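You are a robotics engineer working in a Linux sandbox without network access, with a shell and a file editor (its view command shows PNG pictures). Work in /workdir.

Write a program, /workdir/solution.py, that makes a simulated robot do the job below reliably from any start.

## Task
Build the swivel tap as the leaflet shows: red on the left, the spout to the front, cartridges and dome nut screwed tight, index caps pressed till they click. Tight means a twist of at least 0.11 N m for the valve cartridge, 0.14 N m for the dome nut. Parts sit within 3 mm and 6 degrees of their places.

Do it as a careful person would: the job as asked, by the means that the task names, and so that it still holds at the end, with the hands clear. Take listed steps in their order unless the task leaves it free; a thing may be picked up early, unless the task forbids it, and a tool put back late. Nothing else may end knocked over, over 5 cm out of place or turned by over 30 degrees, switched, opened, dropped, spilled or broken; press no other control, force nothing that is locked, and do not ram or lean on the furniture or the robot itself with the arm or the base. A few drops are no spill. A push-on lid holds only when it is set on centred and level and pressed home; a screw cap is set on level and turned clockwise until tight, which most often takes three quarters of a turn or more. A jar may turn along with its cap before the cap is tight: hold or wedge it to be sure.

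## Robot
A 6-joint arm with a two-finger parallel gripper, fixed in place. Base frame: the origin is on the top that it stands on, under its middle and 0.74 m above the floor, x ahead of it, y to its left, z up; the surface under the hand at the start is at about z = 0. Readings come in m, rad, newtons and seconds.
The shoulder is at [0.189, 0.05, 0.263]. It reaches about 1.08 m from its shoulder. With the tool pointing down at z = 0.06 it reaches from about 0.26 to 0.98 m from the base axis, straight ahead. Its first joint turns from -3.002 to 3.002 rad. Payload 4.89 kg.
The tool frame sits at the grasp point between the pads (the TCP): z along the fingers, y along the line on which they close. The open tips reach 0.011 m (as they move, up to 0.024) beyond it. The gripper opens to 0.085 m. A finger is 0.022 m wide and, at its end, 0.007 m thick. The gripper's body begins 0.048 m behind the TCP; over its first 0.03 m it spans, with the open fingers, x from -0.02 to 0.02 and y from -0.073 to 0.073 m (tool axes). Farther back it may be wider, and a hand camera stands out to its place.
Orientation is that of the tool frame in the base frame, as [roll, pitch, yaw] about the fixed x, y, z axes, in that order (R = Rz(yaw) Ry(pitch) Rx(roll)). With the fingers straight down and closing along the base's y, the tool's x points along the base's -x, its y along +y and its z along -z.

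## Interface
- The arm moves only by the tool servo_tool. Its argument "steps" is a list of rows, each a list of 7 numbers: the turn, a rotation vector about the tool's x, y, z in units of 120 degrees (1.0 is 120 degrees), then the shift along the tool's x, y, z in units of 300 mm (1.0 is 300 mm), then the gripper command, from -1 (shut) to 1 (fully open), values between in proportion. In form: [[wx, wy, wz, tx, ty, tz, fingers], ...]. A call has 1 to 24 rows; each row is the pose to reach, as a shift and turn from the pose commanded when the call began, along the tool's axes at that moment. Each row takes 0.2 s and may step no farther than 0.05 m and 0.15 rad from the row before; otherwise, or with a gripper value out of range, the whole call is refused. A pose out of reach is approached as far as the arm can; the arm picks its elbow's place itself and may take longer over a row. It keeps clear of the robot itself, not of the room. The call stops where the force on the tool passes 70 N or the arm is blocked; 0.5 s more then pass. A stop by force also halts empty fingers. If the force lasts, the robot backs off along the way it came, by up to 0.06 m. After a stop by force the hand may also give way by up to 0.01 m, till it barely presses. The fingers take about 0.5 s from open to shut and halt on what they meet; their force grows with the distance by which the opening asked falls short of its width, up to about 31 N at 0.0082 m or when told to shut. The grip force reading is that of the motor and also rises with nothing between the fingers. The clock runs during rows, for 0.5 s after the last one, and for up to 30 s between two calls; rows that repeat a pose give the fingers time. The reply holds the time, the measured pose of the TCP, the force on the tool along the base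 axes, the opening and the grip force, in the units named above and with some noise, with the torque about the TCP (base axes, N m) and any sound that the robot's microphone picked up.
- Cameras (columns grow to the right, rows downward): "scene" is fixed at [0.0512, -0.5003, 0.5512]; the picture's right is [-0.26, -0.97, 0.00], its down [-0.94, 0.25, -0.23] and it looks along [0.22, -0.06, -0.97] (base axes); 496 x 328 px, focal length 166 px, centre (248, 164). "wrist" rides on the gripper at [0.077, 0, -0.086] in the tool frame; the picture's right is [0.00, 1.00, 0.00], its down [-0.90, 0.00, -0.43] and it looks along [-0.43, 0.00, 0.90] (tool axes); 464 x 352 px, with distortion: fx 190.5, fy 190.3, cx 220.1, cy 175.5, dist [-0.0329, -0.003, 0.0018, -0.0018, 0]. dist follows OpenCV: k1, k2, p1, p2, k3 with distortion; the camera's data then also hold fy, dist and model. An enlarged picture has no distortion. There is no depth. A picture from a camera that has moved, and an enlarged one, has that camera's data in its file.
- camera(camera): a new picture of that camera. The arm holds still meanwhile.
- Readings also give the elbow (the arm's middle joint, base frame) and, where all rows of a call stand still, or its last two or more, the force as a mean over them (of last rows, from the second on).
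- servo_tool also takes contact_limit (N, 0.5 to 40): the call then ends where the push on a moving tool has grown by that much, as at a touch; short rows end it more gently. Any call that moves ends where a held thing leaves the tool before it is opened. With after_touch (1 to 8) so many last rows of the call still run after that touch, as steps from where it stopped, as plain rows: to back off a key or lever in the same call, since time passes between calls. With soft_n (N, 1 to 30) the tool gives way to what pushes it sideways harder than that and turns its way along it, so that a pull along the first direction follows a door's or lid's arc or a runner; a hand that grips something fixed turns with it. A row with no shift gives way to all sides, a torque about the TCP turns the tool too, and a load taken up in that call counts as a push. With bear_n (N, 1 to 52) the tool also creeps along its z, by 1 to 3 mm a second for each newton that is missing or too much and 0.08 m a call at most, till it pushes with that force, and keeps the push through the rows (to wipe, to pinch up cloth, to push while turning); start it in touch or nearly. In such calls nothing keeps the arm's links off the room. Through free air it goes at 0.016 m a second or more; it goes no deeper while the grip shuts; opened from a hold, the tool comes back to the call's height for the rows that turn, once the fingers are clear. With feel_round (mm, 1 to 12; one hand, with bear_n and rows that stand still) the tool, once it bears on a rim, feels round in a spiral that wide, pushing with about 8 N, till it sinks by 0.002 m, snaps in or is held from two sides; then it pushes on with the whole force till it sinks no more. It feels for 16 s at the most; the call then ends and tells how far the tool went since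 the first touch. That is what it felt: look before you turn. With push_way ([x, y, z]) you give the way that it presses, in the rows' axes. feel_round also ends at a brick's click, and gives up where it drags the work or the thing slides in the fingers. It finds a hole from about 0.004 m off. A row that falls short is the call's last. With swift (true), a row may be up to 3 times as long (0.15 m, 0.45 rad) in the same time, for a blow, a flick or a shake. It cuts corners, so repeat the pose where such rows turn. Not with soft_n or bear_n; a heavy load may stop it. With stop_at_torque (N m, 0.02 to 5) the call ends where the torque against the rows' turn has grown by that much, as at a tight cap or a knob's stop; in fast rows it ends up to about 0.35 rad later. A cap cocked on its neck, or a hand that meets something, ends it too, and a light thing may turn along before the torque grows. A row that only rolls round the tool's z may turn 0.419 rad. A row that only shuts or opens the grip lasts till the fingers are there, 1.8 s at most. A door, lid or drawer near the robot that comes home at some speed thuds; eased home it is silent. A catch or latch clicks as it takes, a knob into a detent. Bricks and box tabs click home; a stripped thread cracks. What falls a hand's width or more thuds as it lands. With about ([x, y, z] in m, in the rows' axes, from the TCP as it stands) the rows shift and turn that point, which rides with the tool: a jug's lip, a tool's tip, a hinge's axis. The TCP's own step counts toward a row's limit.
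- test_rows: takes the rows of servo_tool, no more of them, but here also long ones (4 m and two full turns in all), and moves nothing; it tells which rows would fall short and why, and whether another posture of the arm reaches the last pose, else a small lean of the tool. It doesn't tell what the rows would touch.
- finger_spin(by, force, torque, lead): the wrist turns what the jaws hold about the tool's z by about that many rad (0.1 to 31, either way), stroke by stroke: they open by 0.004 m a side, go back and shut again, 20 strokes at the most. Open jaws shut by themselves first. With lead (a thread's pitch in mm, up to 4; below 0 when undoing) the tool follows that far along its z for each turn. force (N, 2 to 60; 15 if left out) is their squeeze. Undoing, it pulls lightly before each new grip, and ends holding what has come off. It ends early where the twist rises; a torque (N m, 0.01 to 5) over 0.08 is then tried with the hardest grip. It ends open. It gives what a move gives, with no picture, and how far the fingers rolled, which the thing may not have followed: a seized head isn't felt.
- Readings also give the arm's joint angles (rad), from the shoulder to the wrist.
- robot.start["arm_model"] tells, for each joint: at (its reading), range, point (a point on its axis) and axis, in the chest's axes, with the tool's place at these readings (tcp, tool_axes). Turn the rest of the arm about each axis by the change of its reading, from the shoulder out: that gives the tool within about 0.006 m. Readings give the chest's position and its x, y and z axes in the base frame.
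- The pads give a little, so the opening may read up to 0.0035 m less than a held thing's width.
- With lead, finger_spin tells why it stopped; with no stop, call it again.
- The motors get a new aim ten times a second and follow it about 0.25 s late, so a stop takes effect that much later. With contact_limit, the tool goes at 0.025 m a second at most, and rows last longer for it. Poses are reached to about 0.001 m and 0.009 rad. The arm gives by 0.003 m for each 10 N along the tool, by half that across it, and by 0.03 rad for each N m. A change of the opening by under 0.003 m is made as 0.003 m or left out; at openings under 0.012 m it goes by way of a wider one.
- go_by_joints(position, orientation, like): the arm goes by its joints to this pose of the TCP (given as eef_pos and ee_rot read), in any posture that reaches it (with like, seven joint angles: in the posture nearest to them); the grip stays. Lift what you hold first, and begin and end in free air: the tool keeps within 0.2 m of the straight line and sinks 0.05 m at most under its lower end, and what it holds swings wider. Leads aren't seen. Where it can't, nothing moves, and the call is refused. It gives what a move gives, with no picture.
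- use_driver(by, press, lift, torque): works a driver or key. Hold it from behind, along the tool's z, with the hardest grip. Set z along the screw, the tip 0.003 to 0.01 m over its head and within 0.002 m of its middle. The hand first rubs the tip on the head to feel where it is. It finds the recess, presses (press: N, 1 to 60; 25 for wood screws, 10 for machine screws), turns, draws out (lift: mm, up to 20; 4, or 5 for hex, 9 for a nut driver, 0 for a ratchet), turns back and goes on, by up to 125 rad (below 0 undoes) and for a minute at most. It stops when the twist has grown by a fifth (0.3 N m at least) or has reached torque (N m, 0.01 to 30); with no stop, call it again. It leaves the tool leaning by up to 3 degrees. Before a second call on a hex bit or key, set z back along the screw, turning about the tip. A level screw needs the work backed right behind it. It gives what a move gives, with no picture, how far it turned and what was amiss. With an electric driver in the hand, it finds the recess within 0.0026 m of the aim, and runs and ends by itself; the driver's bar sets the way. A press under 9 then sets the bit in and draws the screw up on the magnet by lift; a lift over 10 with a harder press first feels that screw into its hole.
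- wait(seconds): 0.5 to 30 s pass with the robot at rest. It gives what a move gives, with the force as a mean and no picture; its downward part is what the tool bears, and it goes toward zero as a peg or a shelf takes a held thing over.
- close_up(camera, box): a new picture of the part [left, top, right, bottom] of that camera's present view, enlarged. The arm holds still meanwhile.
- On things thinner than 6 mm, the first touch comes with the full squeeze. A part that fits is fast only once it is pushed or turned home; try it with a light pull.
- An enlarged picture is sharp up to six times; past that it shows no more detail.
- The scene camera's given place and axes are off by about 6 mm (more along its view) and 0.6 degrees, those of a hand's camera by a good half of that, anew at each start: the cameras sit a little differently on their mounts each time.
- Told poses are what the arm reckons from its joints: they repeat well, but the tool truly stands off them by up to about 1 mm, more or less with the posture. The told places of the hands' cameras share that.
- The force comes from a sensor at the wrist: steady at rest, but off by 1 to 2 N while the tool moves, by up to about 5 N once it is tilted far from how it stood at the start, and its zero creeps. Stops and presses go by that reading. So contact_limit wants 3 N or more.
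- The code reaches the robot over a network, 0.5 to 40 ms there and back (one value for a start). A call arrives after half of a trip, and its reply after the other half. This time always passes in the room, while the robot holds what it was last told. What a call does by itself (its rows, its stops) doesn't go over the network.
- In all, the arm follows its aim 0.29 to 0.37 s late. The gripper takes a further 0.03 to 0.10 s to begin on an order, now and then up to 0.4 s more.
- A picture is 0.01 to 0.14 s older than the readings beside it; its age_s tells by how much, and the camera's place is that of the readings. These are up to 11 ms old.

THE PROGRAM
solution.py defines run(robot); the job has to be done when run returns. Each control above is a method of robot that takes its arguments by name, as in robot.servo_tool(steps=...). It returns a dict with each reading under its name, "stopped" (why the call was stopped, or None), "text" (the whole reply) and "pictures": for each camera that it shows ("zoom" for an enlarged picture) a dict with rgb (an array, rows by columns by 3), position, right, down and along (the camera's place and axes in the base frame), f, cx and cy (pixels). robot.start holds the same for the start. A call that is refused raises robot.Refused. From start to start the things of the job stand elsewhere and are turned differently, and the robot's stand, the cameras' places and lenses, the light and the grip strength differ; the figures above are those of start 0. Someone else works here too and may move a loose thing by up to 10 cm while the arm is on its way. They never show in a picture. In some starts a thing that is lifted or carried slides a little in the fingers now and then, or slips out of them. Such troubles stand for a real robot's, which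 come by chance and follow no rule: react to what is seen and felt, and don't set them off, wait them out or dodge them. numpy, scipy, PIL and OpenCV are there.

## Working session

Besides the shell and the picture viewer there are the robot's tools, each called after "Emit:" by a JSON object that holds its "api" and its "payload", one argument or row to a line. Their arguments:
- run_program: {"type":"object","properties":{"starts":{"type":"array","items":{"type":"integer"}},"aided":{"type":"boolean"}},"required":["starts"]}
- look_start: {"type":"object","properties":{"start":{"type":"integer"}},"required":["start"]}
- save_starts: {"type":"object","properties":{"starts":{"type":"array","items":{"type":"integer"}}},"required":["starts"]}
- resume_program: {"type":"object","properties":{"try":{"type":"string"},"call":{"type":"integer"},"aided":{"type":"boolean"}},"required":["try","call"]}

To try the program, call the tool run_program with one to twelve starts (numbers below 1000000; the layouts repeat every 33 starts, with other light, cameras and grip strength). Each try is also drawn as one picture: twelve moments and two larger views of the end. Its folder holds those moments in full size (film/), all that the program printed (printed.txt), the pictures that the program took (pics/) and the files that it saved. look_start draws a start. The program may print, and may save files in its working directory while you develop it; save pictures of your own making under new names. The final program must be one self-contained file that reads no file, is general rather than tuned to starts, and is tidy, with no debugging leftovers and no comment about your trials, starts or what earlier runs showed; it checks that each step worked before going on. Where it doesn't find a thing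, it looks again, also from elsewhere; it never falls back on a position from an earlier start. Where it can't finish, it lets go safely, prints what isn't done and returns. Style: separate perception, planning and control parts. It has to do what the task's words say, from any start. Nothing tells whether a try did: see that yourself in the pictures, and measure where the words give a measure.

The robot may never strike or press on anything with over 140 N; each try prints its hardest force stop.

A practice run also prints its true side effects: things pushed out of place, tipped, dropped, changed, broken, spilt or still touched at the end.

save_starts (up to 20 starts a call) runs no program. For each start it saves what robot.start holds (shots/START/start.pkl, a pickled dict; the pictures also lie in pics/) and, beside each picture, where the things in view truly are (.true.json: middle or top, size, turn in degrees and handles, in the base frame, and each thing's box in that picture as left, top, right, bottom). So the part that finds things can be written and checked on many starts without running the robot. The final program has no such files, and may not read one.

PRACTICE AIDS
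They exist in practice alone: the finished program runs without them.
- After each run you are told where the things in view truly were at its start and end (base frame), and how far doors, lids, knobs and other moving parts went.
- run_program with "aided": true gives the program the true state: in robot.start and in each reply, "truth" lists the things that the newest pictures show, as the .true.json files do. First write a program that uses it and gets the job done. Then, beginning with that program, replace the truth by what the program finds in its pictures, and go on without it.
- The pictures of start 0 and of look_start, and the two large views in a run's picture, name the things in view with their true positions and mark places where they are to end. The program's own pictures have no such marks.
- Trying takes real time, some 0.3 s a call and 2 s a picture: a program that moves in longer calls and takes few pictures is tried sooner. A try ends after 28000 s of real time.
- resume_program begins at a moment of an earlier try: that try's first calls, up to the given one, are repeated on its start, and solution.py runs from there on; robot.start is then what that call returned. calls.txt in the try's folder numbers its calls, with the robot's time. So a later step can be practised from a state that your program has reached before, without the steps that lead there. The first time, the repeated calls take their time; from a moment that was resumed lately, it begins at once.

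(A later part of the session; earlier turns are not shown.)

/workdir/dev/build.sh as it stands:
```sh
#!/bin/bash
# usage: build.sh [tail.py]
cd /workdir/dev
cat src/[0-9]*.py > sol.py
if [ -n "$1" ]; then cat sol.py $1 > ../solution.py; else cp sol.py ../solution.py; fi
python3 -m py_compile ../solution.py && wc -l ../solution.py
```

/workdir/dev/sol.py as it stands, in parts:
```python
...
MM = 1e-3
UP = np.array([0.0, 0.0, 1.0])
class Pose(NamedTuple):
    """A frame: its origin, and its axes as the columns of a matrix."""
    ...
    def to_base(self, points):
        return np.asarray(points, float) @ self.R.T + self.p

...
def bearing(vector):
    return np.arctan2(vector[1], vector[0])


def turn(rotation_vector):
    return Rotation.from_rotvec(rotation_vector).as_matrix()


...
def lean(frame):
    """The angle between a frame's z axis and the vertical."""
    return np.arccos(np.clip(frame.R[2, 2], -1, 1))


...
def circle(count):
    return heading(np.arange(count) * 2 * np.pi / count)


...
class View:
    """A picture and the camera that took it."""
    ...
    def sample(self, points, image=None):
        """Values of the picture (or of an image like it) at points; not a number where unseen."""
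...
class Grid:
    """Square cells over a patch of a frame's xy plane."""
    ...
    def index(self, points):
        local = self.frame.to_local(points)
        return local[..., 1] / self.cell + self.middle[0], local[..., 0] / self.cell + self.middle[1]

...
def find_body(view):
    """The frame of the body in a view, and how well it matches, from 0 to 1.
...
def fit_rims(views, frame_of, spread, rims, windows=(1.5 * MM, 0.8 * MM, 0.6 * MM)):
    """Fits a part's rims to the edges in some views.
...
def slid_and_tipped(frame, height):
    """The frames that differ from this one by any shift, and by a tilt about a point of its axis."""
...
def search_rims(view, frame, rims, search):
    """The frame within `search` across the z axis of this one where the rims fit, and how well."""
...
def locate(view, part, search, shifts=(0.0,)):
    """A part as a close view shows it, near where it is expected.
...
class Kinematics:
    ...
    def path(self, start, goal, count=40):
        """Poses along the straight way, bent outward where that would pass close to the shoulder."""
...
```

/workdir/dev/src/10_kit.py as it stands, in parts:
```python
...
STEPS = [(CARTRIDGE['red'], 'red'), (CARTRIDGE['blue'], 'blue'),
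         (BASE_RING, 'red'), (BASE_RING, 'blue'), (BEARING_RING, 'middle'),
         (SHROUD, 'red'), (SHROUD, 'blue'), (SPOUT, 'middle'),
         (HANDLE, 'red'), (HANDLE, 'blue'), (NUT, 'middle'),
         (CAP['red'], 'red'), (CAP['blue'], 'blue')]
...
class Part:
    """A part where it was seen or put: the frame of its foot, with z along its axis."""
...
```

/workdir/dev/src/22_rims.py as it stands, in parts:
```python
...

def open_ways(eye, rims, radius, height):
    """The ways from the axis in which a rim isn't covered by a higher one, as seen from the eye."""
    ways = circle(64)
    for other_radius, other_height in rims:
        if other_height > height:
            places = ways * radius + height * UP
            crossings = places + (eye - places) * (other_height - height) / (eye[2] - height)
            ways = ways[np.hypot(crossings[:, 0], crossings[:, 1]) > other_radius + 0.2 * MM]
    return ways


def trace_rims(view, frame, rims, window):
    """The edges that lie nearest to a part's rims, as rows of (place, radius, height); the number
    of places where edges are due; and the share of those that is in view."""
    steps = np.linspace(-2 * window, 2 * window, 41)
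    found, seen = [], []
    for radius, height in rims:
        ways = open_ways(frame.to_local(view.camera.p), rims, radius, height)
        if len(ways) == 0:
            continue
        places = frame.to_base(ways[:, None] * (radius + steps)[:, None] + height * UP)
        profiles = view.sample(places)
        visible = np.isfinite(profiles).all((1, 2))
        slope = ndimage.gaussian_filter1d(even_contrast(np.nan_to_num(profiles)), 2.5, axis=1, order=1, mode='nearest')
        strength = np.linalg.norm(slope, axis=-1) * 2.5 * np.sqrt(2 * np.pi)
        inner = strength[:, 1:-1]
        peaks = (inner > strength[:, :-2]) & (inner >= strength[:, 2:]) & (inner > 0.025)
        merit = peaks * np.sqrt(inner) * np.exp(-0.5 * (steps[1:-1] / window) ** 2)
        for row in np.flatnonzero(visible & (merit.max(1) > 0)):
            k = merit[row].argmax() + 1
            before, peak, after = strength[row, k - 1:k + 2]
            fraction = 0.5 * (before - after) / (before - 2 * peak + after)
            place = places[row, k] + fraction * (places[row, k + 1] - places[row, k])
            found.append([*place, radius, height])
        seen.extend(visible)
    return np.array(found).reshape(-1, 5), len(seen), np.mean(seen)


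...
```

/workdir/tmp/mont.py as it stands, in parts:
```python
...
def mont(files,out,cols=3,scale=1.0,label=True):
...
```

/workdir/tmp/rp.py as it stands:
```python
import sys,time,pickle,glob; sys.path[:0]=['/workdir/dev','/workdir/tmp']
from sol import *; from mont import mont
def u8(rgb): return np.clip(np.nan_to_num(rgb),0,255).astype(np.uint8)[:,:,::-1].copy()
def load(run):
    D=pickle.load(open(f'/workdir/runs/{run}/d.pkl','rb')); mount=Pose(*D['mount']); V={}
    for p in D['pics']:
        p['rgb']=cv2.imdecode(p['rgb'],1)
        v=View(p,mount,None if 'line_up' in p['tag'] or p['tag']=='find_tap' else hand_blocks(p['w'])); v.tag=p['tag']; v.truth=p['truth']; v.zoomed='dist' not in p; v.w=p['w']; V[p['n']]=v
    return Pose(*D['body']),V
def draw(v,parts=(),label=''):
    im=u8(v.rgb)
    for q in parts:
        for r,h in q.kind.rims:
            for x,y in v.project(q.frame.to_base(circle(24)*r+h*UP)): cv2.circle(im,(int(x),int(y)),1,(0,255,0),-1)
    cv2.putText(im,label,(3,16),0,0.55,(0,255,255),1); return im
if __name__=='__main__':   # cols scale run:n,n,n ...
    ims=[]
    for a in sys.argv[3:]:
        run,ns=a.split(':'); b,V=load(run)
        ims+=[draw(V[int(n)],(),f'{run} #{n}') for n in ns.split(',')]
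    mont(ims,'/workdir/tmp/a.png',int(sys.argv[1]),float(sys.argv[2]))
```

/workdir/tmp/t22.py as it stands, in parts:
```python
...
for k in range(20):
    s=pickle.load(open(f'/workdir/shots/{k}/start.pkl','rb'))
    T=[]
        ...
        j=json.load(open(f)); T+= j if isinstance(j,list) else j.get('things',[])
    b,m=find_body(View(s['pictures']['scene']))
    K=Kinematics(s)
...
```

```bash
cd /workdir/tmp; cat > t23.py <<'E'
from rp import *
ims=[]
for k in (2,11,19,8,1,13):
    s=pickle.load(open(f'/workdir/shots/{k}/start.pkl','rb'))
    v=View(s['pictures']['scene']); b,m=find_body(v)
    g=Grid(b,(1.0,0.7),0.003); im=u8(v.sample(g.floor))[::-1].copy()
    for x in np.arange(-1,1.01,0.1):
        for y in np.arange(-0.7,0.71,0.1):
            r,c=g.index(b.to_base([x,y,0])); cv2.circle(im,(int(c),im.shape[0]-1-int(r)),2 if abs(x*10%5)<.01 or abs(y)<.01 else 1,(0,255,0),-1)
    r,c=g.index(np.zeros(3)); cv2.circle(im,(int(c),im.shape[0]-1-int(r)),5,(0,0,255),-1)
    cv2.putText(im,str(k),(5,25),0,1,(0,255,255),2); ims.append(im)
mont(ims,'/workdir/tmp/a.png',2,1)
E
python3 t23.py
```

```text
(no output)
```

View /workdir/tmp/a.png

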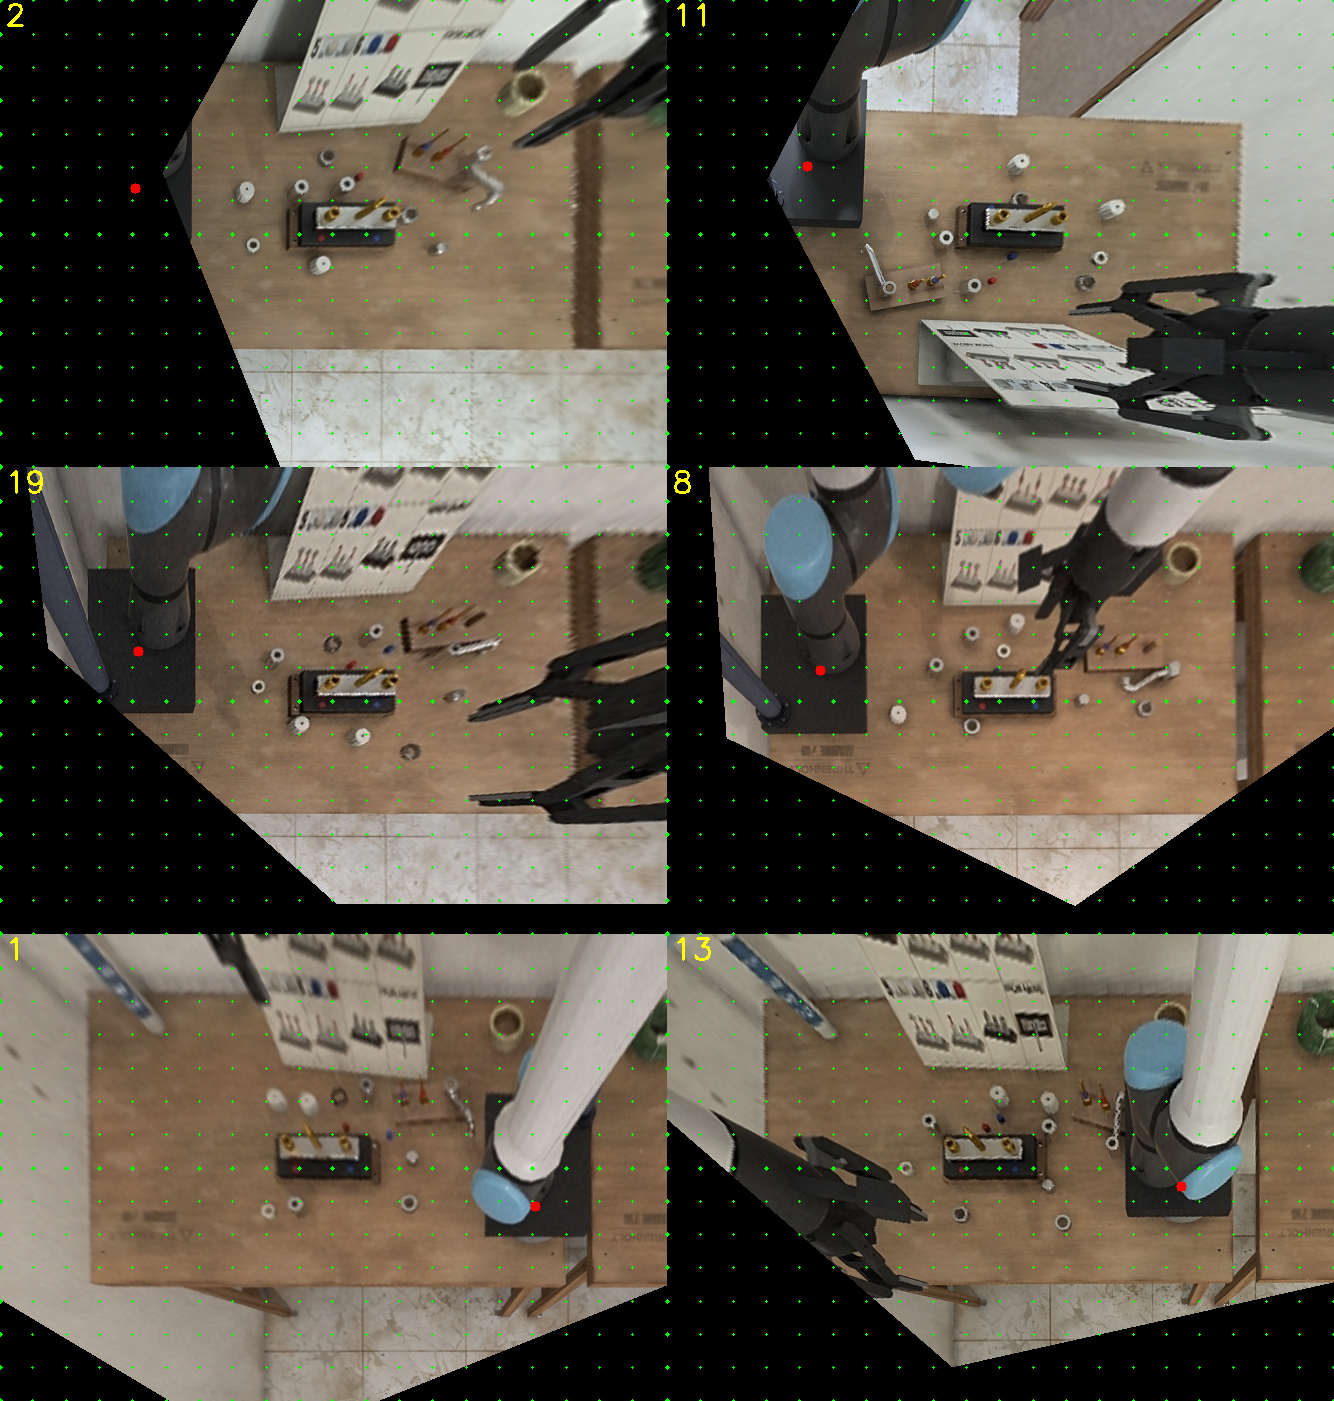

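```bash
cd /workdir/runs; grep -n '!!' 019_start{0,2,4,7,10}/log.txt | grep -v "free move" | awk '{$1=$1};1' | cut -c1-170 | awk -F: '{k=$1 $3; if(!(k in s)){s[k]=1; print}}'; echo; n=$(grep -n "build spout" 019_start0/log.txt | head -1 | cut -d: -f1); sed -n "$n,+135p" 019_start0/log.txt | grep -v "servo_ 2 " | awk '{$1=$1};1' | sed 's/refused row [0-9, ]*/refused/' | cut -c1-190 | uniq -f1 | head -90
```

```text
019_start0/log.txt:527: !! fetch no good grip on it was found
019_start0/log.txt:730: !! pick a guarded move ended early: stopped in row 5: the held thing left the tool; the commanded pose is now the measured one
019_start0/log.txt:731: !! fetch a guarded move ended early: stopped in row 5: the held thing left the tool; the commanded pose is now the measured one
019_start0/log.txt:1159: !! build the spout could not be fitted
019_start2/log.txt:152: !! pick the fingers did not close on the base ring as they should
019_start2/log.txt:153: !! fetch the fingers did not close on the base ring as they should
019_start2/log.txt:297: !! check_seat it does not sit in its place
019_start2/log.txt:352: !! fetch it is nowhere to be seen
019_start2/log.txt:625: !! build the bearing ring could not be fitted
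019_start4/log.txt:480: !! pick a guarded move ended early: stopped in row 5: the held thing left the tool; the commanded pose is now the measured one
019_start4/log.txt:481: !! fetch a guarded move ended early: stopped in row 5: the held thing left the tool; the commanded pose is now the measured one
019_start7/log.txt:226: !! check_seat it does not sit in its place
019_start7/log.txt:280: !! fetch it is nowhere to be seen
019_start7/log.txt:548: !! build the bearing ring could not be fitted
019_start10/log.txt:3: !! find_tap the arm finds no way: it found no way there; nothing moved
019_start10/log.txt:9: !! go there is no way to get there

build spout middle
make_room <spout [305.8, -543.1, 67.0] lean 0.0 yaw 45.0 s 1.00>
fetch spout
pick <spout [-37.3, -417.9, 18.0] lean 0.0 yaw 59.5 s 0.84>
#321 refused(row 11: the arm would meet the robot's body; short
#322 refused(row 12: the arm would meet the robot's body; short by 0.061 m and 0.26
#323 refused(row 11: the arm would meet the robot's body; short
#324 refused(row 12: the arm would meet the robot's body; short by 0.062 m and 0.0
#325 refused(row 10: the arm would meet the robot's body; s
#326 refused(row 11: the arm would meet the robot's body; short by 0.005 m and
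#327 refused(row 12: the arm would meet the robot's body; short by
#328 refused(row 12: the arm would meet the robot's body; short by 0.008 m and 0.0
#329 refused(row 12: the arm would meet the robot's body; short by
#330 refused(row 12: the arm would meet the robot's body; short by 0.008 m and 0.03
#331 refused(row 10: the arm would meet the robot's body; s
#332 refused(row 11: the arm would meet the robot's body; short by 0.006 m and
#333 refused(row 10: the arm would meet the robot's body; s
#334 refused(row 11: the arm would meet the robot's body; short by 0.036 m and
#335 refused(row 22: the arm would meet the robot's body; short by 0.004 m and 0.0 rad; no clear posture re
#336 refused(row 19: the arm would meet the robot's body; short by 0.008 m and 0.0 rad; no clear posture reache
#337 refused(row 22: the arm would meet the robot's body; short by 0.004 m and 0.0 rad; no clear posture re
#338 refused(row 19: the arm would meet the robot's body; short by 0.008 m and 0.0 rad; no clear posture reache
#339 refused(row 10: the arm would meet the robot's body; s
#340 refused(row 11: the arm would meet the robot's body; short by 0.036 m and
#341 refused(row 10: the arm would meet the robot's body; s
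#342 refused(row 11: the arm would meet the robot's body; short by 0.063 m and
#344 574s servo_ 19 [-33.5, -419.6, 120.7] F [1.0, 0.9, 0.6] w 52.5 0.1
go #344 -> <opt 2.59 [-33.0, -420.5, 120.5] <grip stand 50.0 tilt 30>> 0.3s
#345 576s servo_ 1 [-33.5, -419.6, 120.7] F [1.1, 1.2, 0.6] w 49.3 0.1
look_closely #346 <spout [-37.3, -417.9, 18.0] lean 0.0 yaw 59.5 s 0.84> -> <spout [-37.6, -418.2, 18.0] lean 0.0 yaw 59.5 s 0.91> 0.2s
truth swivel spout [-0.006, -0.365, 0.048] 149.0 1
#351 582s servo_ 5 {'contact_limit': 6} [-33.3, -420.6, 82.7] F [1.5, 0.6, 0.5] w 49.3 0.1
#352 584s servo_ 4 {'contact_limit': 6} [-33.2, -420.4, 72.4] F [1.5, 0.7, 0.6] w 49.3 0.0
#353 585s servo_ 1 [-33.1, -420.4, 72.4] F [1.3, 0.7, 0.8] w 35.8 31.0
#354 588s servo_ 5 {'contact_limit': 15} [-33.6, -420.7, 112.3] F [1.3, 0.7, -1.8] w 35.8 30.9
#355 589s servo_ 3 [-32.7, -420.9, 120.6] F [1.6, 0.7, -2.1] w 35.8 31.1
set_down
#357 592s servo_ 10 [99.1, -358.3, 151.7] F [0.0, -0.3, -0.4] w 35.8 30.5
go #357 -> <opt 0.01 [98.6, -358.4, 151.5] > 0.2s
#358 596s servo_ 10 {'contact_limit': 5} [98.7, -358.8, 72.2] F [0.4, 0.3, 0.0] w 35.8 31.4
#359 598s servo_ 10 {'contact_limit': 4} [98.4, -358.6, 55.8] F [0.2, 0.0, -0.2] w 35.8 30.9 stopped in row 10: the force on the tool changed by as much as was asked; the commanded pose now 
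#360 600s servo_ 1 [98.4, -358.5, 55.8] F [0.3, -0.2, 1.5] w 50.6 0.1
#361 602s servo_ 8 [98.6, -358.5, 151.3] F [0.4, -0.1, 0.8] w 50.6 0.0
pick <spout [93.5, -366.5, 2.7] lean 8.5 yaw 90.0 s 1.00>
#362 refused(row 19: the arm would meet the robot's body; short by 0.011 m and 0.0 rad; no clea
#363 refused(row 17: the arm would meet the robot's body; short by 0.017 m and 0.0 rad; no clear postur
#364 refused(row 19: the arm would meet the robot's body; short by 0.011 m and 0.017 rad; no cl
#365 refused(row 17: the arm would meet the robot's body; short by 0.017 m and 0.0 rad; no clear postur
#367 604s servo_ 9 [93.6, -358.6, 123.0] F [0.1, 0.1, 0.7] w 50.6 0.1
go #367 -> <opt 1.86 [93.9, -358.6, 123.0] <grip stand 50.0 tilt 10>> 0.1s
#368 605s servo_ 1 [93.6, -358.6, 123.0] F [0.2, 0.0, 0.9] w 50.6 0.0
look_closely #369 <spout [93.5, -366.5, 2.7] lean 8.5 yaw 90.0 s 1.00> -> <spout [92.4, -366.5, 2.7] lean 8.5 yaw 90.0 s 0.88> 0.2s
truth swivel spout [0.094, -0.301, 0.025] 179.0 8
#371 610s servo_ 8 {'contact_limit': 6} [92.5, -358.7, 65.4] F [-0.2, 0.0, 0.9] w 50.6 0.0
#372 611s servo_ 4 {'contact_limit': 6} [92.5, -358.8, 55.9] F [0.1, -0.1, 1.1] w 50.6 0.0
#373 613s servo_ 1 [92.5, -359.0, 55.7] F [0.9, 1.6, 5.7] w 35.8 31.0
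#374 615s servo_ 5 {'contact_limit': 15} [92.7, -358.6, 95.8] F [-0.3, 0.1, -1.4] w 35.8 30.6
#375 617s servo_ 5 [92.7, -358.4, 122.8] F [-0.2, 0.0, -1.6] w 35.8 30.6
set_down
#377 618s servo_ 5 [94.1, -359.2, 150.9] F [-0.2, 0.3, -1.6] w 35.8 30.6
go #377 -> <opt 0.00 [93.9, -358.6, 150.7] > 0.2s
#378 622s servo_ 10 {'contact_limit': 5} [94.3, -359.4, 71.1] F [-0.3, 0.0, -0.5] w 35.8 31.2
#379 625s servo_ 10 {'contact_limit': 4} [94.7, -359.2, 55.9] F [-0.2, -0.4, -0.8] w 35.8 30.4 stopped in row 10: the force on the tool changed by as much as was asked; the commanded pose no
#380 626s servo_ 1 [94.6, -359.3, 55.7] F [-0.1, -0.3, 0.7] w 50.6 0.0
#381 628s servo_ 8 [94.4, -359.3, 150.0] F [-0.1, 0.0, 0.3] w 50.6 0.0
pick <spout [93.5, -366.5, 2.7] lean 8.5 yaw 90.0 s 1.00>
#382 refused(row 19: the arm would meet the robot's body; short by 0.007 m and 0.0 rad; no clea
#383 refused(row 17: the arm would meet the robot's body; short by 0.013 m and 0.0 rad; no clear postur
#384 refused(row 19: the arm would meet the robot's body; short by 0.007 m and 0.0 rad; no clea
#385 refused(row 17: the arm would meet the robot's body; short by 0.013 m and 0.0 rad; no clear postur
#387 630s servo_ 5 [93.8, -358.3, 122.7] F [0.0, 0.1, 1.0] w 50.6 0.0
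go #387 -> <opt 1.85 [93.9, -358.6, 123.0] <grip stand 50.0 tilt 10>> 0.1s
#388 631s servo_ 1 [93.8, -358.3, 122.8] F [0.0, 0.0, 0.9] w 50.6 0.0
look_closely #389 <spout [93.5, -366.5, 2.7] lean 8.5 yaw 90.0 s 1.00> -> <spout [95.1, -367.0, 2.7] lean 8.5 yaw 90.0 s 0.87> 0.2s
truth swivel spout [0.096, -0.301, 0.025] 179.0 8
#395 640s servo_ 8 {'contact_limit': 6} [96.1, -359.0, 65.7] F [0.0, 0.1, 1.0] w 50.6 0.1
#400 645s servo_ 4 {'contact_limit': 6} [96.0, -359.0, 56.1] F [0.3, -0.1, 1.0] w 50.6 0.0
#401 647s servo_ 1 [96.1, -358.8, 56.0] F [-0.1, 0.2, 0.5] w 35.8 30.3
#402 649s servo_ 5 {'contact_limit': 15} [96.0, -358.8, 96.5] F [0.0, -0.1, -1.3] w 35.8 30.5
#403 651s servo_ 5 [95.9, -359.4, 123.2] F [-0.3, 0.2, -1.3] w 35.8 30.6
set_down
#405 653s servo_ 5 [93.9, -357.9, 150.4] F [-0.1, -0.2, -1.3] w 35.8 30.9
go #405 -> <opt 0.00 [93.9, -358.6, 150.7] > 0.2s
#406 657s servo_ 10 {'contact_limit': 5} [93.7, -358.5, 71.0] F [-0.1, 0.2, -0.6] w 35.8 30.9
#407 659s servo_ 10 {'contact_limit': 4} [94.0, -358.1, 56.2] F [-0.1, -0.3, -0.5] w 35.8 31.1 stopped in row 10: the force on the tool changed by as much as was asked; the commanded pose no
#408 660s servo_ 1 [94.0, -358.1, 56.1] F [0.0, -0.1, 0.7] w 50.6 0.2
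#409 662s servo_ 8 [94.0, -357.9, 151.0] F [-0.2, -0.1, 0.1] w 50.6 0.1
pick <spout [93.5, -366.5, 2.7] lean 8.5 yaw 90.0 s 1.00>
#410 refused(row 19: the arm would meet the robot's body; short by 0.01 m and 0.0 rad; no clear
#411 refused(row 17: the arm would meet the robot's body; short by 0.015 m and 0.0 rad; no clear postur
```

```bash
cd /workdir/runs; f(){ sed -n "$2p" $1/log.txt | grep -v "servo_ 2 " | awk '{$1=$1};1' | sed 's/refused row [0-9, ]*/refused/' | cut -c1-200; echo; }; f 019_start0 718,731; grep -n "left the tool" 019_start0/log.txt | cut -c1-120;  f 019_start0 732,760 | grep -v "servo_\|go #"; f 019_start4 466,481; f 019_start4 482,520 | grep -v "servo_\|go #"; f 019_start2 135,153;  f 019_start2 154,195 | grep -v "servo_\|go #"; cat 019_start10/log.txt | cut -c1-250
```

```text
#602 904s servo_ 5 [93.5, -358.9, 123.0] F [0.0, 0.0, 1.0] w 50.6 0.0
go #602 -> <opt 1.85 [93.9, -358.6, 123.0] <grip stand 50.0 tilt 10>> 0.1s
#603 904s servo_ 1 [93.5, -358.9, 123.0] F [0.2, 0.1, 1.2] w 50.6 0.0
look_closely #604 <spout [93.5, -366.5, 2.7] lean 8.5 yaw 90.0 s 1.00> -> <spout [93.3, -367.4, 2.8] lean 8.5 yaw 90.0 s 0.88> 0.2s
truth swivel spout [0.093, -0.302, 0.025] -179.0 8
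#608 911s servo_ 8 {'contact_limit': 6} [93.6, -359.5, 65.7] F [0.0, 0.1, 1.1] w 50.6 0.2
#609 912s servo_ 4 {'contact_limit': 6} [93.6, -359.6, 55.8] F [0.1, -0.4, 1.4] w 50.6 0.2
#610 914s servo_ 1 [93.8, -359.5, 55.7] F [0.2, 0.1, 0.5] w 35.8 30.2
#611 916s servo_ 5 {'contact_limit': 15} [94.1, -359.3, 92.4] F [0.2, 0.1, 0.2] w 0.0 23.1 stopped in row 5: the held thing left the tool; the commanded pose is now the measured one
!! pick a guarded move ended early: stopped in row 5: the held thing left the tool; the commanded pose is now the measured one
!! fetch a guarded move ended early: stopped in row 5: the held thing left the tool; the commanded pose is now the measured one

729:      #611 916s servo_ 5 {'contact_limit': 15} [94.1, -359.3, 92.4] F [0.2, 0.1, 0.2] w 0.0 23.1 stopped in row 5: t
730:      !! pick a guarded move ended early: stopped in row 5: the held thing left the tool; the commanded pose is now 
731:    !! fetch a guarded move ended early: stopped in row 5: the held thing left the tool; the commanded pose is now t
864:      #728 1059s servo_ 5 {'contact_limit': 15} [94.9, -358.2, 89.8] F [-0.2, -0.2, 0.7] w 0.0 22.7 stopped in row 5
865:      !! pick a guarded move ended early: stopped in row 5: the held thing left the tool; the commanded pose is now 
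866:    !! fetch a guarded move ended early: stopped in row 5: the held thing left the tool; the commanded pose is now t
recover
let_go
survey
<dome nut [136.3, -289.3, 0.0] lean 0.0 yaw 0.0 s 0.77>
<blue cap [166.5, -616.5, 0.0] lean 0.0 yaw 0.0 s 0.73>
<spout [95.3, -372.6, 2.7] lean 8.5 yaw 92.0 s 0.71>
<red cap [204.7, -591.2, 0.0] lean 0.0 yaw 0.0 s 0.69>
<handle [329.1, -754.6, 0.0] lean 0.0 yaw 0.0 s 0.61>
<handle [459.1, -671.3, 0.0] lean 0.0 yaw 0.0 s 0.60>
make_room <spout [305.8, -543.1, 67.0] lean 0.0 yaw 45.0 s 1.00>
fetch spout
pick <spout [95.3, -372.6, 2.7] lean 8.5 yaw 92.0 s 0.71>
#632 refused(row 19: the arm would meet the robot's body; short by 0.013 m and 0.0 rad; no clea
#633 refused(row 12: the arm would meet the robot's body; short by 0.004 m and 0.0
#634 refused(row 19: the arm would meet the robot's body; short by 0.013 m and 0.017 rad; no cl

make_room <dome nut [600.9, -218.1, 104.5] lean 0.0 yaw 90.1 s 1.00>
fetch dome nut
pick <dome nut [300.9, -194.3, 0.0] lean 0.0 yaw 0.0 s 0.75>
#360 684s servo_ 14 [300.1, -194.3, 119.3] F [0.1, 0.1, 0.6] w 55.2 0.1
go #360 -> <opt 0.00 [300.9, -194.3, 118.2] <grip fit 47.0 tilt 0>> 0.0s
#361 685s servo_ 1 [300.1, -194.3, 119.2] F [-0.1, 0.0, 0.8] w 47.6 0.0
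look_closely #362 <dome nut [300.9, -194.3, 0.0] lean 0.0 yaw 0.0 s 0.75> -> <dome nut [300.2, -194.0, 0.0] lean 0.0 yaw 0.0 s 0.98> 0.0s
truth dome nut [0.3, -0.194, 0.01] 137.0 0
#364 690s servo_ 11 {'contact_limit': 6} [300.7, -195.2, 37.7] F [-0.1, -0.4, 0.1] w 47.3 0.1
#366 693s servo_ 4 {'contact_limit': 6} [300.3, -193.8, 27.3] F [-0.5, -0.3, 0.6] w 47.3 0.0
#367 694s servo_ 1 [300.3, -193.6, 27.3] F [-0.2, 0.1, 0.4] w 33.6 30.7
#368 696s servo_ 5 {'contact_limit': 15} [299.3, -193.6, 64.9] F [-0.5, -0.1, -0.1] w 0.0 24.8 stopped in row 5: the held thing left the tool; the commanded pose is now the measured one
!! pick a guarded move ended early: stopped in row 5: the held thing left the tool; the commanded pose is now the measured one
!! fetch a guarded move ended early: stopped in row 5: the held thing left the tool; the commanded pose is now the measured one

recover
let_go
survey
<dome nut [302.6, -193.6, 0.0] lean 0.0 yaw 0.0 s 0.73>
<red cap [553.6, -342.1, 0.0] lean 0.0 yaw 0.0 s 0.70>
<blue cap [482.5, -358.9, 0.0] lean 0.0 yaw 0.0 s 0.60>
make_room <dome nut [600.9, -218.1, 104.5] lean 0.0 yaw 90.1 s 1.00>
fetch dome nut
pick <dome nut [302.6, -193.6, 0.0] lean 0.0 yaw 0.0 s 0.73>
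look_closely #392 <dome nut [302.6, -193.6, 0.0] lean 0.0 yaw 0.0 s 0.73> -> <dome nut [301.8, -192.9, 0.0] lean 0.0 yaw 0.0 s 0.98> 0.0s
truth dome nut [0.301, -0.193, 0.01] 138.0 0
set_on <dome nut [600.9, -218.1, 104.5] lean 0.0 yaw 90.1 s 1.00>

build base ring red
make_room <base ring [523.1, -131.6, 58.0] lean 0.0 yaw -89.9 s 1.00>
fetch base ring
pick <base ring [564.0, 80.3, 0.0] lean 0.0 yaw 0.0 s 0.82>
#123 337s servo_ 11 [564.9, 80.4, 115.2] F [-0.1, -0.5, -0.1] w 33.3 0.2
go #123 -> <opt 0.00 [564.0, 80.3, 116.5] <grip fit 61.0 tilt 0>> 0.0s
#124 339s servo_ 1 [564.9, 80.3, 115.2] F [0.0, -0.4, -0.2] w 61.3 0.1
look_closely #125 <base ring [564.0, 80.3, 0.0] lean 0.0 yaw 0.0 s 0.82> -> <base ring [563.9, 80.3, 0.0] lean 0.0 yaw 0.0 s 0.99> 0.1s
truth base ring [0.564, 0.08, 0.005] -180.0 0
#131 348s servo_ 11 {'contact_limit': 6} [564.1, 80.3, 32.7] F [-0.3, -0.1, 0.1] w 61.3 0.0
#132 349s servo_ 4 {'contact_limit': 6} [564.0, 80.3, 22.7] F [-0.6, 0.0, 0.1] w 61.3 0.1
#133 351s servo_ 1 [564.0, 80.2, 24.0] F [-0.9, 0.7, 3.4] w 0.0 31.0
!! pick the fingers did not close on the base ring as they should
!! fetch the fingers did not close on the base ring as they should

recover
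let_go
survey
<spout [938.2, 40.2, 18.0] lean 0.0 yaw -85.0 s 0.84>
<bearing ring [348.7, -176.9, 0.0] lean 0.0 yaw 0.0 s 0.78>
<base ring [803.9, -88.8, 0.0] lean 0.0 yaw 0.0 s 0.74>
<base ring [626.5, 71.2, 0.0] lean 0.0 yaw 0.0 s 0.74>
<shroud [599.0, -18.7, 0.0] lean 0.0 yaw 0.0 s 0.74>
<shroud [472.0, -26.5, 0.0] lean 0.0 yaw 0.0 s 0.74>
<dome nut [884.4, -189.3, 0.0] lean 0.0 yaw 0.0 s 0.68>
<red cap [657.6, 22.2, 0.0] lean 0.0 yaw 0.0 s 0.65>
<handle [539.3, -239.1, 0.0] lean 0.0 yaw 0.0 s 0.61>
<blue cap [694.6, -56.3, 0.0] lean 0.0 yaw 0.0 s 0.59>
<handle [322.3, -27.4, 0.0] lean 0.0 yaw 0.0 s 0.49>
make_room <base ring [523.1, -131.6, 58.0] lean 0.0 yaw -89.9 s 1.00>
fetch base ring
pick <base ring [803.9, -88.8, 0.0] lean 0.0 yaw 0.0 s 0.74>
look_closely #157 <base ring [803.9, -88.8, 0.0] lean 0.0 yaw 0.0 s 0.74> -> <base ring [804.1, -89.1, 0.0] lean 0.0 yaw 0.0 s 0.98> 0.1s
truth base ring [0.804, -0.089, 0.005] -31.0 0

  find_tap
      #2 refused row 1, 2, 3, 4, 5, 6, 7, 8, 9, 10, 11, 12, 13, 14, 15, 16, 17, 18, 19, 20, 21, 22, 23, 24 (row 1: the arm woul
  !! find_tap the arm finds no way: it found no way there; nothing moved
  withdraw
    let_go
      #3 1s servo_ 1  [-195.0, -750.9, 352.9] F [-0.3, -0.1, -0.3] w 85.1 0.0 
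      #4 refused row 9, 10, 11, 12, 13, 14, 15, 16, 17, 18, 19, 20, 21, 22, 23, 24 (row 9: the arm would meet the robot's body;
      #5 refused row 7, 8, 9, 10, 11, 12, 13, 14, 15, 16, 17, 18, 19, 20, 21, 22, 23, 24 (row 7: the arm would meet the robot's
    !! go there is no way to get there
```

```bash
cd /workdir/tmp; cat > lk.py <<'E'
from rp import *
import re,os,dataclasses
KINDS={k.name:k for k,_ in STEPS}
def looks_of(pattern,want):
    for run in sorted(glob.glob('/workdir/runs/'+pattern)):
        run=os.path.basename(run)
        if not os.path.exists(f'/workdir/runs/{run}/d.pkl'): continue
        b,V=load(run)
        L=open(f'/workdir/runs/{run}/log.txt').read().split('\n')
        for i,l in enumerate(L):
            m=re.search(r'look_closely #(\d+) <(.*?) \[(.*?)\] lean (\S+) yaw (\S+) s \S+> +-> (?:<(.*?) \[(.*?)\] lean (\S+) yaw (\S+) s (\S+)>)?',l)
            if m and want(m[2],V[int(m[1])].tag):
                n=int(m[1]); v=V[n]; R=turn(np.radians(float(m[5]))*UP)
                if float(m[4])>5: R=R@turn([0,np.radians(float(m[4])),0])
                yield run,n,v,Part(KINDS[m[2]],Pose(np.array(eval(m[3]))*MM,R)),(None if m[7] is None else float(m[10])),b
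E
cat > t24.py <<'E'
from lk import *
S=list(looks_of('01[89]_*',lambda name,tag:'cartr' in name and 'line_up' in tag))
for rims in ([(9,37),(4,69.5)],[(9,37),(3.5,70)],[(9,37),(3.25,70)],[(9,37),(3,70)],[(8.7,37),(3.25,70)],[(9,36),(3.25,70)],[(9,37),(3.25,69)]):
    rr=tuple((a*MM,c*MM) for a,c in rims); out=[]
    for run,n,v,e,s,b in S:
        if run=='019_start3' and n>69: continue
        f0,s0=search_rims(v,e.frame,rr,6*MM)
        f,s1=fit_rims([v],slid_and_tipped(f0,rr[0][1]),(3*MM,)*3+(0.1,0.1),rr,(2.5*MM,1.5*MM,0.8*MM,0.6*MM))
        out.append([s0,s1,*((f0.p-e.frame.p)@v.tool.R/MM)[:2],*((f.p-e.frame.p)@v.tool.R/MM),np.degrees(lean(f))])
    out=np.array(out); print(rims,'med',np.round(np.median(out,0),2),'sd',np.round(out.std(0),2),'min',np.round(out[:,:2].min(0),2))
ims=[]
for run,n,v,e,s,b in looks_of('01[89]_*',lambda name,tag:'bearing' in name and 'check' in tag):
    o=locate(v,e,5*MM,(0,5*MM,10*MM)); print(run,n,np.round((o.frame.p-e.frame.p)/MM,1),round(o.score,2)); ims.append(draw(v,[e],run))
mont(ims,'/workdir/tmp/a.png',4,0.75)
for run in sorted(glob.glob('/workdir/runs/01[89]_*')):
    D=pickle.load(open(run+'/d.pkl','rb')); T=D['pics'][-1]['truth'] or []
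    for u in T:
        if 'spout' in u['name'] and u['centre'][2]>0.09: print(run[-11:],u['yaw'],np.degrees(bearing(D['body'][1][:,0])).round(1))
E
python3 t24.py
```

```text
[(9, 37), (4, 69.5)] med [ 0.81  0.84  0.43 -0.08  0.08 -0.02  0.65  0.59] sd [0.08 0.04 0.86 0.32 0.8  0.35 1.   1.02] min [0.45 0.72]
[(9, 37), (3.5, 70)] med [ 0.7   0.76  0.42 -0.01  0.49 -0.13  1.18  2.06] sd [0.05 0.04 0.7  0.32 1.45 0.54 1.4  0.95] min [0.54 0.72]
[(9, 37), (3.25, 70)] med [ 0.71  0.87  0.21 -0.02  0.81 -0.02  0.98  1.95] sd [0.06 0.02 0.8  0.34 1.24 0.32 0.82 0.41] min [0.59 0.84]
[(9, 37), (3, 70)] med [ 0.79  0.9   0.03 -0.06  0.91 -0.01  0.08  1.17] sd [0.07 0.01 0.86 0.32 0.78 0.32 0.74 0.31] min [0.67 0.86]
[(8.7, 37), (3.25, 70)] med [ 0.71  0.87  0.23 -0.03 -1.19  0.01  2.09  1.36] sd [0.04 0.05 0.96 0.32 1.55 0.43 1.45 0.7 ] min [0.62 0.74]
[(9, 36), (3.25, 70)] med [ 0.78  0.86 -0.33 -0.04 -0.98 -0.06  0.99  0.63] sd [0.07 0.02 0.73 0.31 0.81 0.33 0.76 0.3 ] min [0.58 0.82]
[(9, 37), (3.25, 69)] med [ 0.67  0.85 -1.33 -0.04  2.34  0.07  0.3   3.26] sd [0.05 0.04 1.15 0.39 1.69 0.3  0.97 0.39] min [0.55 0.77]
018_start5 213 [-0.3  0.4  0. ] 0.68
019_start0 241 [-0.4 -0.1  0. ] 0.66
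019_start1 193 [-0.5  0.6  0. ] 0.66
019_start11 193 [-1.3  0.8  0.2] 0.57
019_start2 235 [ 0.5 -1.4  0. ] 0.52
019_start4 194 [-0.9  0.2  0. ] 0.74
019_start6 214 [ 0.3 -0.2  0. ] 0.66
019_start7 180 [-1.4  0.9  1. ] 0.57
019_start9 176 [-0.1  0.2  0. ] 0.64
/018_start5 -89.0 -90.0
/019_start1 -180.0 -179.8
019_start11 -179.0 -180.0
/019_start4 -180.0 -179.9
/019_start6 -136.0 -135.0
/019_start9 -180.0 179.9
```

View /workdir/tmp/a.png

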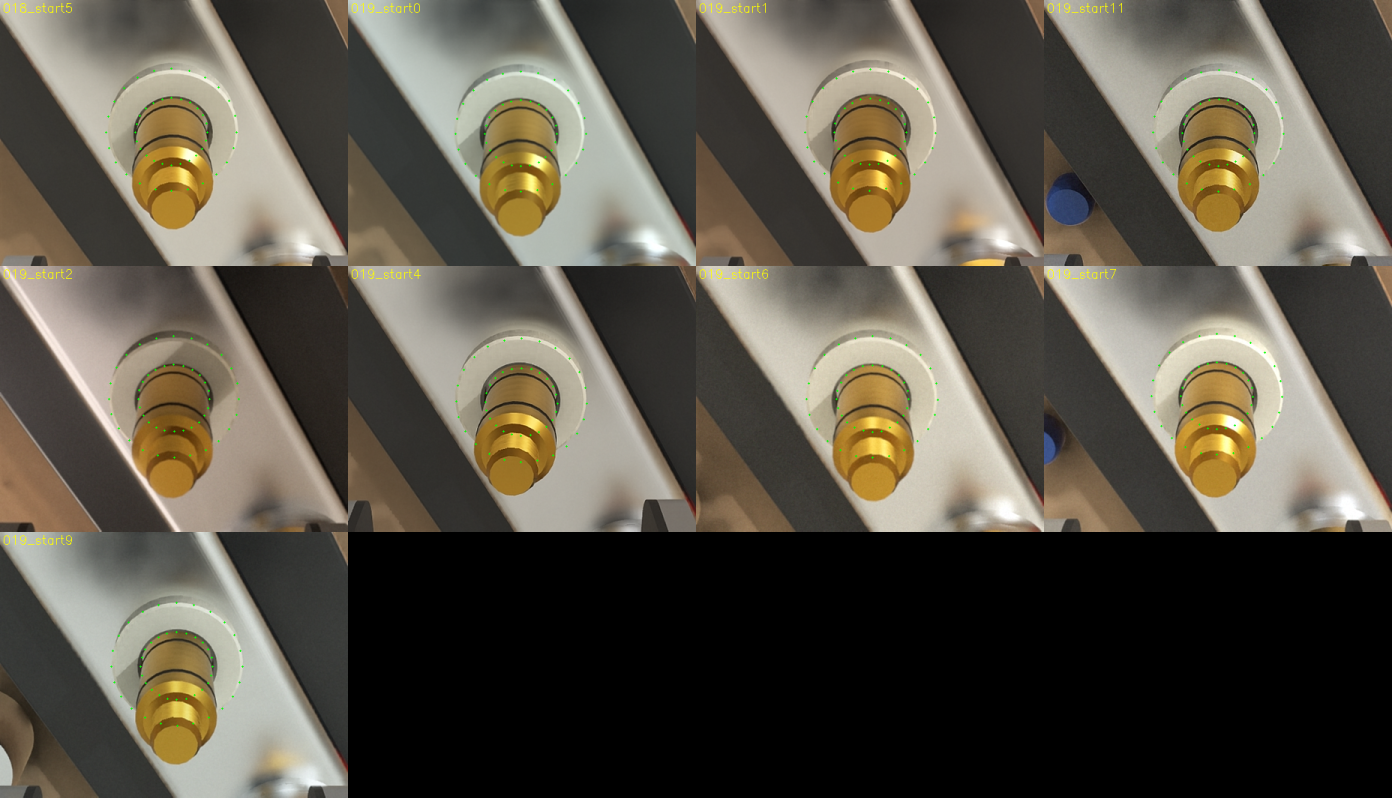

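```bash
cd /workdir/tmp; python3 - <<'E'
import re
p='/workdir/dev/src/22_rims.py'; s=open(p).read()
old=s[s.index('def open_ways'):s.index('def trace_rims')]
new='''def open_ways(eye, rims, radius, height):
    """The ways from the axis in which a rim isn't hidden by the cylinder under a higher one."""
    ways = circle(64)
    for other_radius, other_height in rims:
        if other_height > height:
            places = ways * radius + height * UP
            shares = np.linspace(0.1, 1, 10)[:, None, None] * (other_height - height) / (eye[2] - height)
            crossings = places + (eye - places) * shares
            ways = ways[np.hypot(crossings[..., 0], crossings[..., 1]).min(0) > other_radius + 0.2 * MM]
    return ways


'''
open(p,'w').write(s.replace(old,new))
E
/workdir/dev/build.sh trace.py; cat > t25.py <<'E'
from lk import *
S=list(looks_of('01[89]_*',lambda name,tag:'cartr' in name and 'line_up' in tag))
H=list(looks_of('01[89]_*',lambda name,tag:'cartr' in name and 'pick' in tag))
C=list(looks_of('01[89]_*',lambda name,tag:'cartr' in name and 'check' in tag))
for rims in ([(9,37),(4,69.5)],[(9,37),(3,70)],[(9,36.5),(3,70)],[(9,36.5),(2.8,70)],[(9,36),(3,70)],[(8.8,37),(3,70)],[(9,36.5),(3,69.5)]):
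  rr=tuple((a*MM,c*MM) for a,c in rims); print(rims)
  for T in (S,H,C):
    out=[]
    for run,n,v,e,s,b in T:
        if run=='019_start3' and n>69: continue
        f0,s0=search_rims(v,e.frame,rr,6*MM)
        f,s1=fit_rims([v],slid_and_tipped(f0,rr[0][1]),(3*MM,)*3+(0.1,0.1),rr,(2.5*MM,1.5*MM,0.8*MM,0.6*MM))
        out.append([s0,s1,*((f0.p-e.frame.p)@v.tool.R/MM)[:2],*((f.p-e.frame.p)@v.tool.R/MM),np.degrees(lean(f))])
    out=np.array(out); print('   med',np.round(np.median(out,0),2),'sd',np.round(out.std(0),2),'min',np.round(out[:,:2].min(0),2))
E
python3 t25.py
```

```text
1780 ../solution.py
[(9, 37), (4, 69.5)]
   med [ 0.84  0.87  0.44 -0.07  0.1  -0.02  0.75  0.55] sd [0.09 0.04 0.85 0.32 0.81 0.35 0.99 1.06] min [0.46 0.77]
   med [ 0.97  0.97  0.15 -0.13 -0.1  -0.04  0.68  0.16] sd [0.02 0.02 0.47 0.53 0.47 0.49 0.29 0.09] min [0.91 0.91]
   med [ 0.95  0.96  0.34 -0.1   0.26  0.    0.21  0.16] sd [0.01 0.03 0.22 0.2  1.33 0.17 0.69 0.78] min [0.92 0.82]
[(9, 37), (3, 70)]
   med [ 0.82  0.94  0.03 -0.07  0.91 -0.02  0.19  1.17] sd [0.07 0.03 0.86 0.32 1.1  0.33 0.69 0.3 ] min [0.7  0.82]
   med [ 0.82  0.89  0.06 -0.12  0.72 -0.1  -0.07  0.68] sd [0.13 0.11 0.75 0.53 1.66 0.53 2.85 0.25] min [0.48 0.59]
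   med [ 0.79  0.85  0.18 -0.06  1.13  0.   -0.66  0.73] sd [0.15 0.11 0.75 0.2  1.86 0.2  4.01 0.39] min [0.43 0.59]
[(9, 36.5), (3, 70)]
   med [ 0.9   0.95 -0.02 -0.06  0.   -0.01  0.28  0.6 ] sd [0.05 0.01 0.81 0.32 0.8  0.31 0.72 0.2 ] min [0.79 0.91]
   med [ 0.86  0.88  0.26 -0.13  0.71 -0.11 -0.49  0.28] sd [0.19 0.14 0.87 0.52 2.2  0.53 3.91 0.47] min [0.46 0.59]
   med [ 0.84  0.82  0.09 -0.07  0.68  0.04 -0.94  0.33] sd [0.19 0.12 0.84 0.19 2.23 0.19 4.77 0.84] min [0.44 0.6 ]
[(9, 36.5), (2.8, 70)]
   med [ 0.82  0.85 -0.09 -0.02 -0.18  0.03 -0.71  1.15] sd [0.03 0.02 0.73 0.31 0.78 0.38 0.77 0.47] min [0.75 0.83]
   med [ 0.79  0.82 -0.05 -0.1   0.48 -0.08 -0.83  0.36] sd [0.12 0.1  0.9  0.51 1.46 0.56 2.29 0.43] min [0.45 0.56]
   med [ 0.76  0.76  0.19 -0.05  0.92  0.01 -1.06  0.59] sd [0.15 0.1  0.83 0.2  1.94 0.32 3.99 0.9 ] min [0.43 0.56]
[(9, 36), (3, 70)]
   med [ 0.89  0.95 -0.1  -0.08 -0.97 -0.01  0.38  0.24] sd [0.06 0.01 0.82 0.32 0.81 0.31 0.72 0.24] min [0.77 0.92]
   med [ 0.87  0.88  0.2  -0.08  0.32  0.02 -0.62  0.32] sd [0.19 0.14 0.96 0.52 2.19 0.5  3.96 0.65] min [0.47 0.59]
   med [ 0.7   0.74  0.62 -0.05  0.24  0.01 -1.24  1.19] sd [0.18 0.12 1.   0.19 2.45 0.26 4.94 1.15] min [0.45 0.6 ]
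[(8.8, 37), (3, 70)]
   med [ 0.83  0.95  0.05 -0.06  1.11 -0.01 -0.57  0.53] sd [0.06 0.03 0.86 0.32 1.28 0.31 0.75 0.23] min [0.71 0.85]
   med [ 0.77  0.88 -0.12 -0.14  1.48 -0.15 -2.74  0.19] sd [0.08 0.08 0.63 0.54 1.03 0.49 1.5  0.44] min [0.44 0.58]
   med [ 0.74  0.85  0.05 -0.08  1.88 -0.04 -3.1   0.29] sd [0.1  0.09 0.62 0.21 1.73 0.19 2.69 0.58] min [0.43 0.6 ]
[(9, 36.5), (3, 69.5)]
   med [ 0.76  0.94 -0.69 -0.09  0.83 -0.02 -0.29  1.19] sd [0.05 0.03 0.88 0.33 1.34 0.32 0.7  0.29] min [0.69 0.82]
   med [ 0.79  0.89 -0.05 -0.07  0.63 -0.1  -0.55  0.69] sd [0.14 0.12 0.82 0.51 1.83 0.49 3.2  0.31] min [0.45 0.59]
   med [ 0.75  0.83 -0.03 -0.07  1.11 -0.01 -1.1   0.81] sd [0.15 0.12 0.81 0.19 2.01 0.18 4.35 0.44] min [0.42 0.59]
```

```bash
cd /workdir/tmp; cat > t26.py <<'E'
from lk import *
rr=((9*MM,36.5*MM),(3*MM,70*MM))
for run,n,v,e,s,b in looks_of('01[89]_*',lambda name,tag:'cartr' in name and 'line_up' in tag):
    if run=='019_start3' and n>69: continue
    f0,s0=search_rims(v,e.frame,rr,6*MM)
    f,s1=fit_rims([v],slid_and_tipped(f0,rr[0][1]),(3*MM,)*3+(0.1,0.1),rr,(2.5*MM,1.5*MM,0.8*MM,0.6*MM))
    u=min(v.truth,key=lambda u:np.linalg.norm(u['centre']-e.frame.to_base(0.035*UP)))
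    print(run,n,'H0',np.round((f0.p-e.frame.p)@v.tool.R/MM,1)[:2],round(s0,2),'free',np.round((f.p-e.frame.p)@v.tool.R/MM,1),round(np.degrees(lean(f)),1),round(s1,2),'truth',np.round((u['centre']-e.frame.to_base(0.035*UP))@v.tool.R/MM,1),u['tilt'],round(v.w/MM,1))
ims=[]
for name in ('bearing','cap'):
    for run,n,v,e,s,b in list(looks_of('019_start[149]',lambda k,tag:name in k and 'line_up' in tag))[:3]:
        o=locate(v,e,6*MM,(0,)); ims.append(draw(v,[o],'%.2f'%o.score))
mont(ims,'/workdir/tmp/a.png',3,1)
E
python3 t26.py
```

```text
018_start5 92 H0 [-0.8  0.1] 0.88 free [ 0.1  0.  -0.2] 0.6 0.96 truth [-0.2 -0.1  0.4] 0 22.0
018_start5 97 H0 [-0.9  0.3] 0.9 free [-0.2  0.2 -0.1] 0.7 0.95 truth [ 0.2 -0.  -0.6] 0 22.0
018_start5 124 H0 [-1.2  0.7] 0.88 free [-0.4  0.7 -0.4] 0.3 0.94 truth [-0.1 -0.1 -0.4] 0 22.0
019_start0 133 H0 [-0.8  0.6] 0.83 free [ 0.4  0.3 -0. ] 1.1 0.96 truth [-0.7 -0.1 -0.3] 1 25.0
019_start0 160 H0 [ 0.3 -0.1] 0.87 free [0.  0.3 0.7] 0.8 0.91 truth [-0.6 -0.3  0.3] 0 25.0
019_start1 69 H0 [-0.1 -0.5] 0.94 free [-0.5 -0.4  0.6] 0.3 0.97 truth [-0.5 -0.4  0.2] 0 22.0
019_start1 104 H0 [-1.  -0.7] 0.82 free [ 0.5 -0.8 -0.5] 0.8 0.95 truth [ 0.2  0.1 -0.6] 0 24.8
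019_start11 68 H0 [0.8 0.2] 0.9 free [0.2 0.3 0.8] 0.5 0.94 truth [-0.3 -0.4  1. ] 0 24.8
019_start11 103 H0 [ 0.2 -0.1] 0.91 free [-0.3  0.2  0.4] 0.3 0.94 truth [-0.5 -0.2  0.9] 1 22.4
019_start2 69 H0 [-0.8  0. ] 0.89 free [-0.4  0.1  0.2] 0.7 0.93 truth [-1.5 -0.8  0.1] 0 22.1
019_start2 102 H0 [0.5 0.2] 0.91 free [0.6 0.3 0.5] 0.6 0.93 truth [-0.9 -0.4  0.9] 0 22.1
019_start2 107 H0 [-0.4 -0.2] 0.91 free [-0.4 -0.   0.5] 0.6 0.93 truth [-1.8 -0.3  0.1] 0 22.1
019_start3 69 H0 [-0. -0.] 0.92 free [-0.1  0.2  0.2] 0.3 0.93 truth [-0.9 -0.3 -0.2] 0 22.0
019_start4 67 H0 [ 0.6 -0.4] 0.91 free [ 0.1 -0.2  0.4] 0.3 0.95 truth [ 0.3 -0.2  0.6] 0 24.4
019_start4 96 H0 [ 0.1 -0. ] 0.94 free [ 0.2  0.2 -0.3] 0.3 0.96 truth [-0.3  0.1  0. ] 0 25.2
019_start6 70 H0 [2.3 0. ] 0.81 free [-0.3 -0.2  2.3] 0.6 0.96 truth [-1.3  0.1  2.1] 0 21.9
019_start6 75 H0 [-0.4  0.3] 0.8 free [-3.2  0.   2.5] 0.6 0.96 truth [-3.7  1.   2.7] 0 21.9
019_start6 80 H0 [-1.5  0.1] 0.79 free [-0.  -0.2 -0.6] 0.6 0.95 truth [-0.7  0.7 -0.6] 0 21.9
019_start6 111 H0 [ 0.  -0.3] 0.87 free [ 0.7 -0.4 -0. ] 0.6 0.92 truth [ 0.4 -0.5 -0.1] 0 25.2
019_start7 63 H0 [-0.  -0.2] 0.95 free [-0.3 -0.1  0.2] 0.1 0.96 truth [-0.4  0.1  0.8] 1 23.6
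019_start7 87 H0 [ 0.1 -0.1] 0.9 free [ 0.7 -0.3  0. ] 0.6 0.94 truth [ 0.8  0.2 -0.1] 0 24.7
019_start9 68 H0 [ 0.9 -0.5] 0.91 free [ 1.1 -0.3  0.3] 0.6 0.93 truth [0.7 0.5 0.2] 0 24.7
019_start9 73 H0 [-0.6 -0.2] 0.93 free [-0.6 -0.   0.5] 0.6 0.95 truth [-1.2  1.4  0.1] 0 24.7
019_start9 100 H0 [ 0.8 -0.2] 0.94 free [ 0.9 -0.4  0.3] 0.5 0.95 truth [0.6 0.6 0.6] 0 24.7
```

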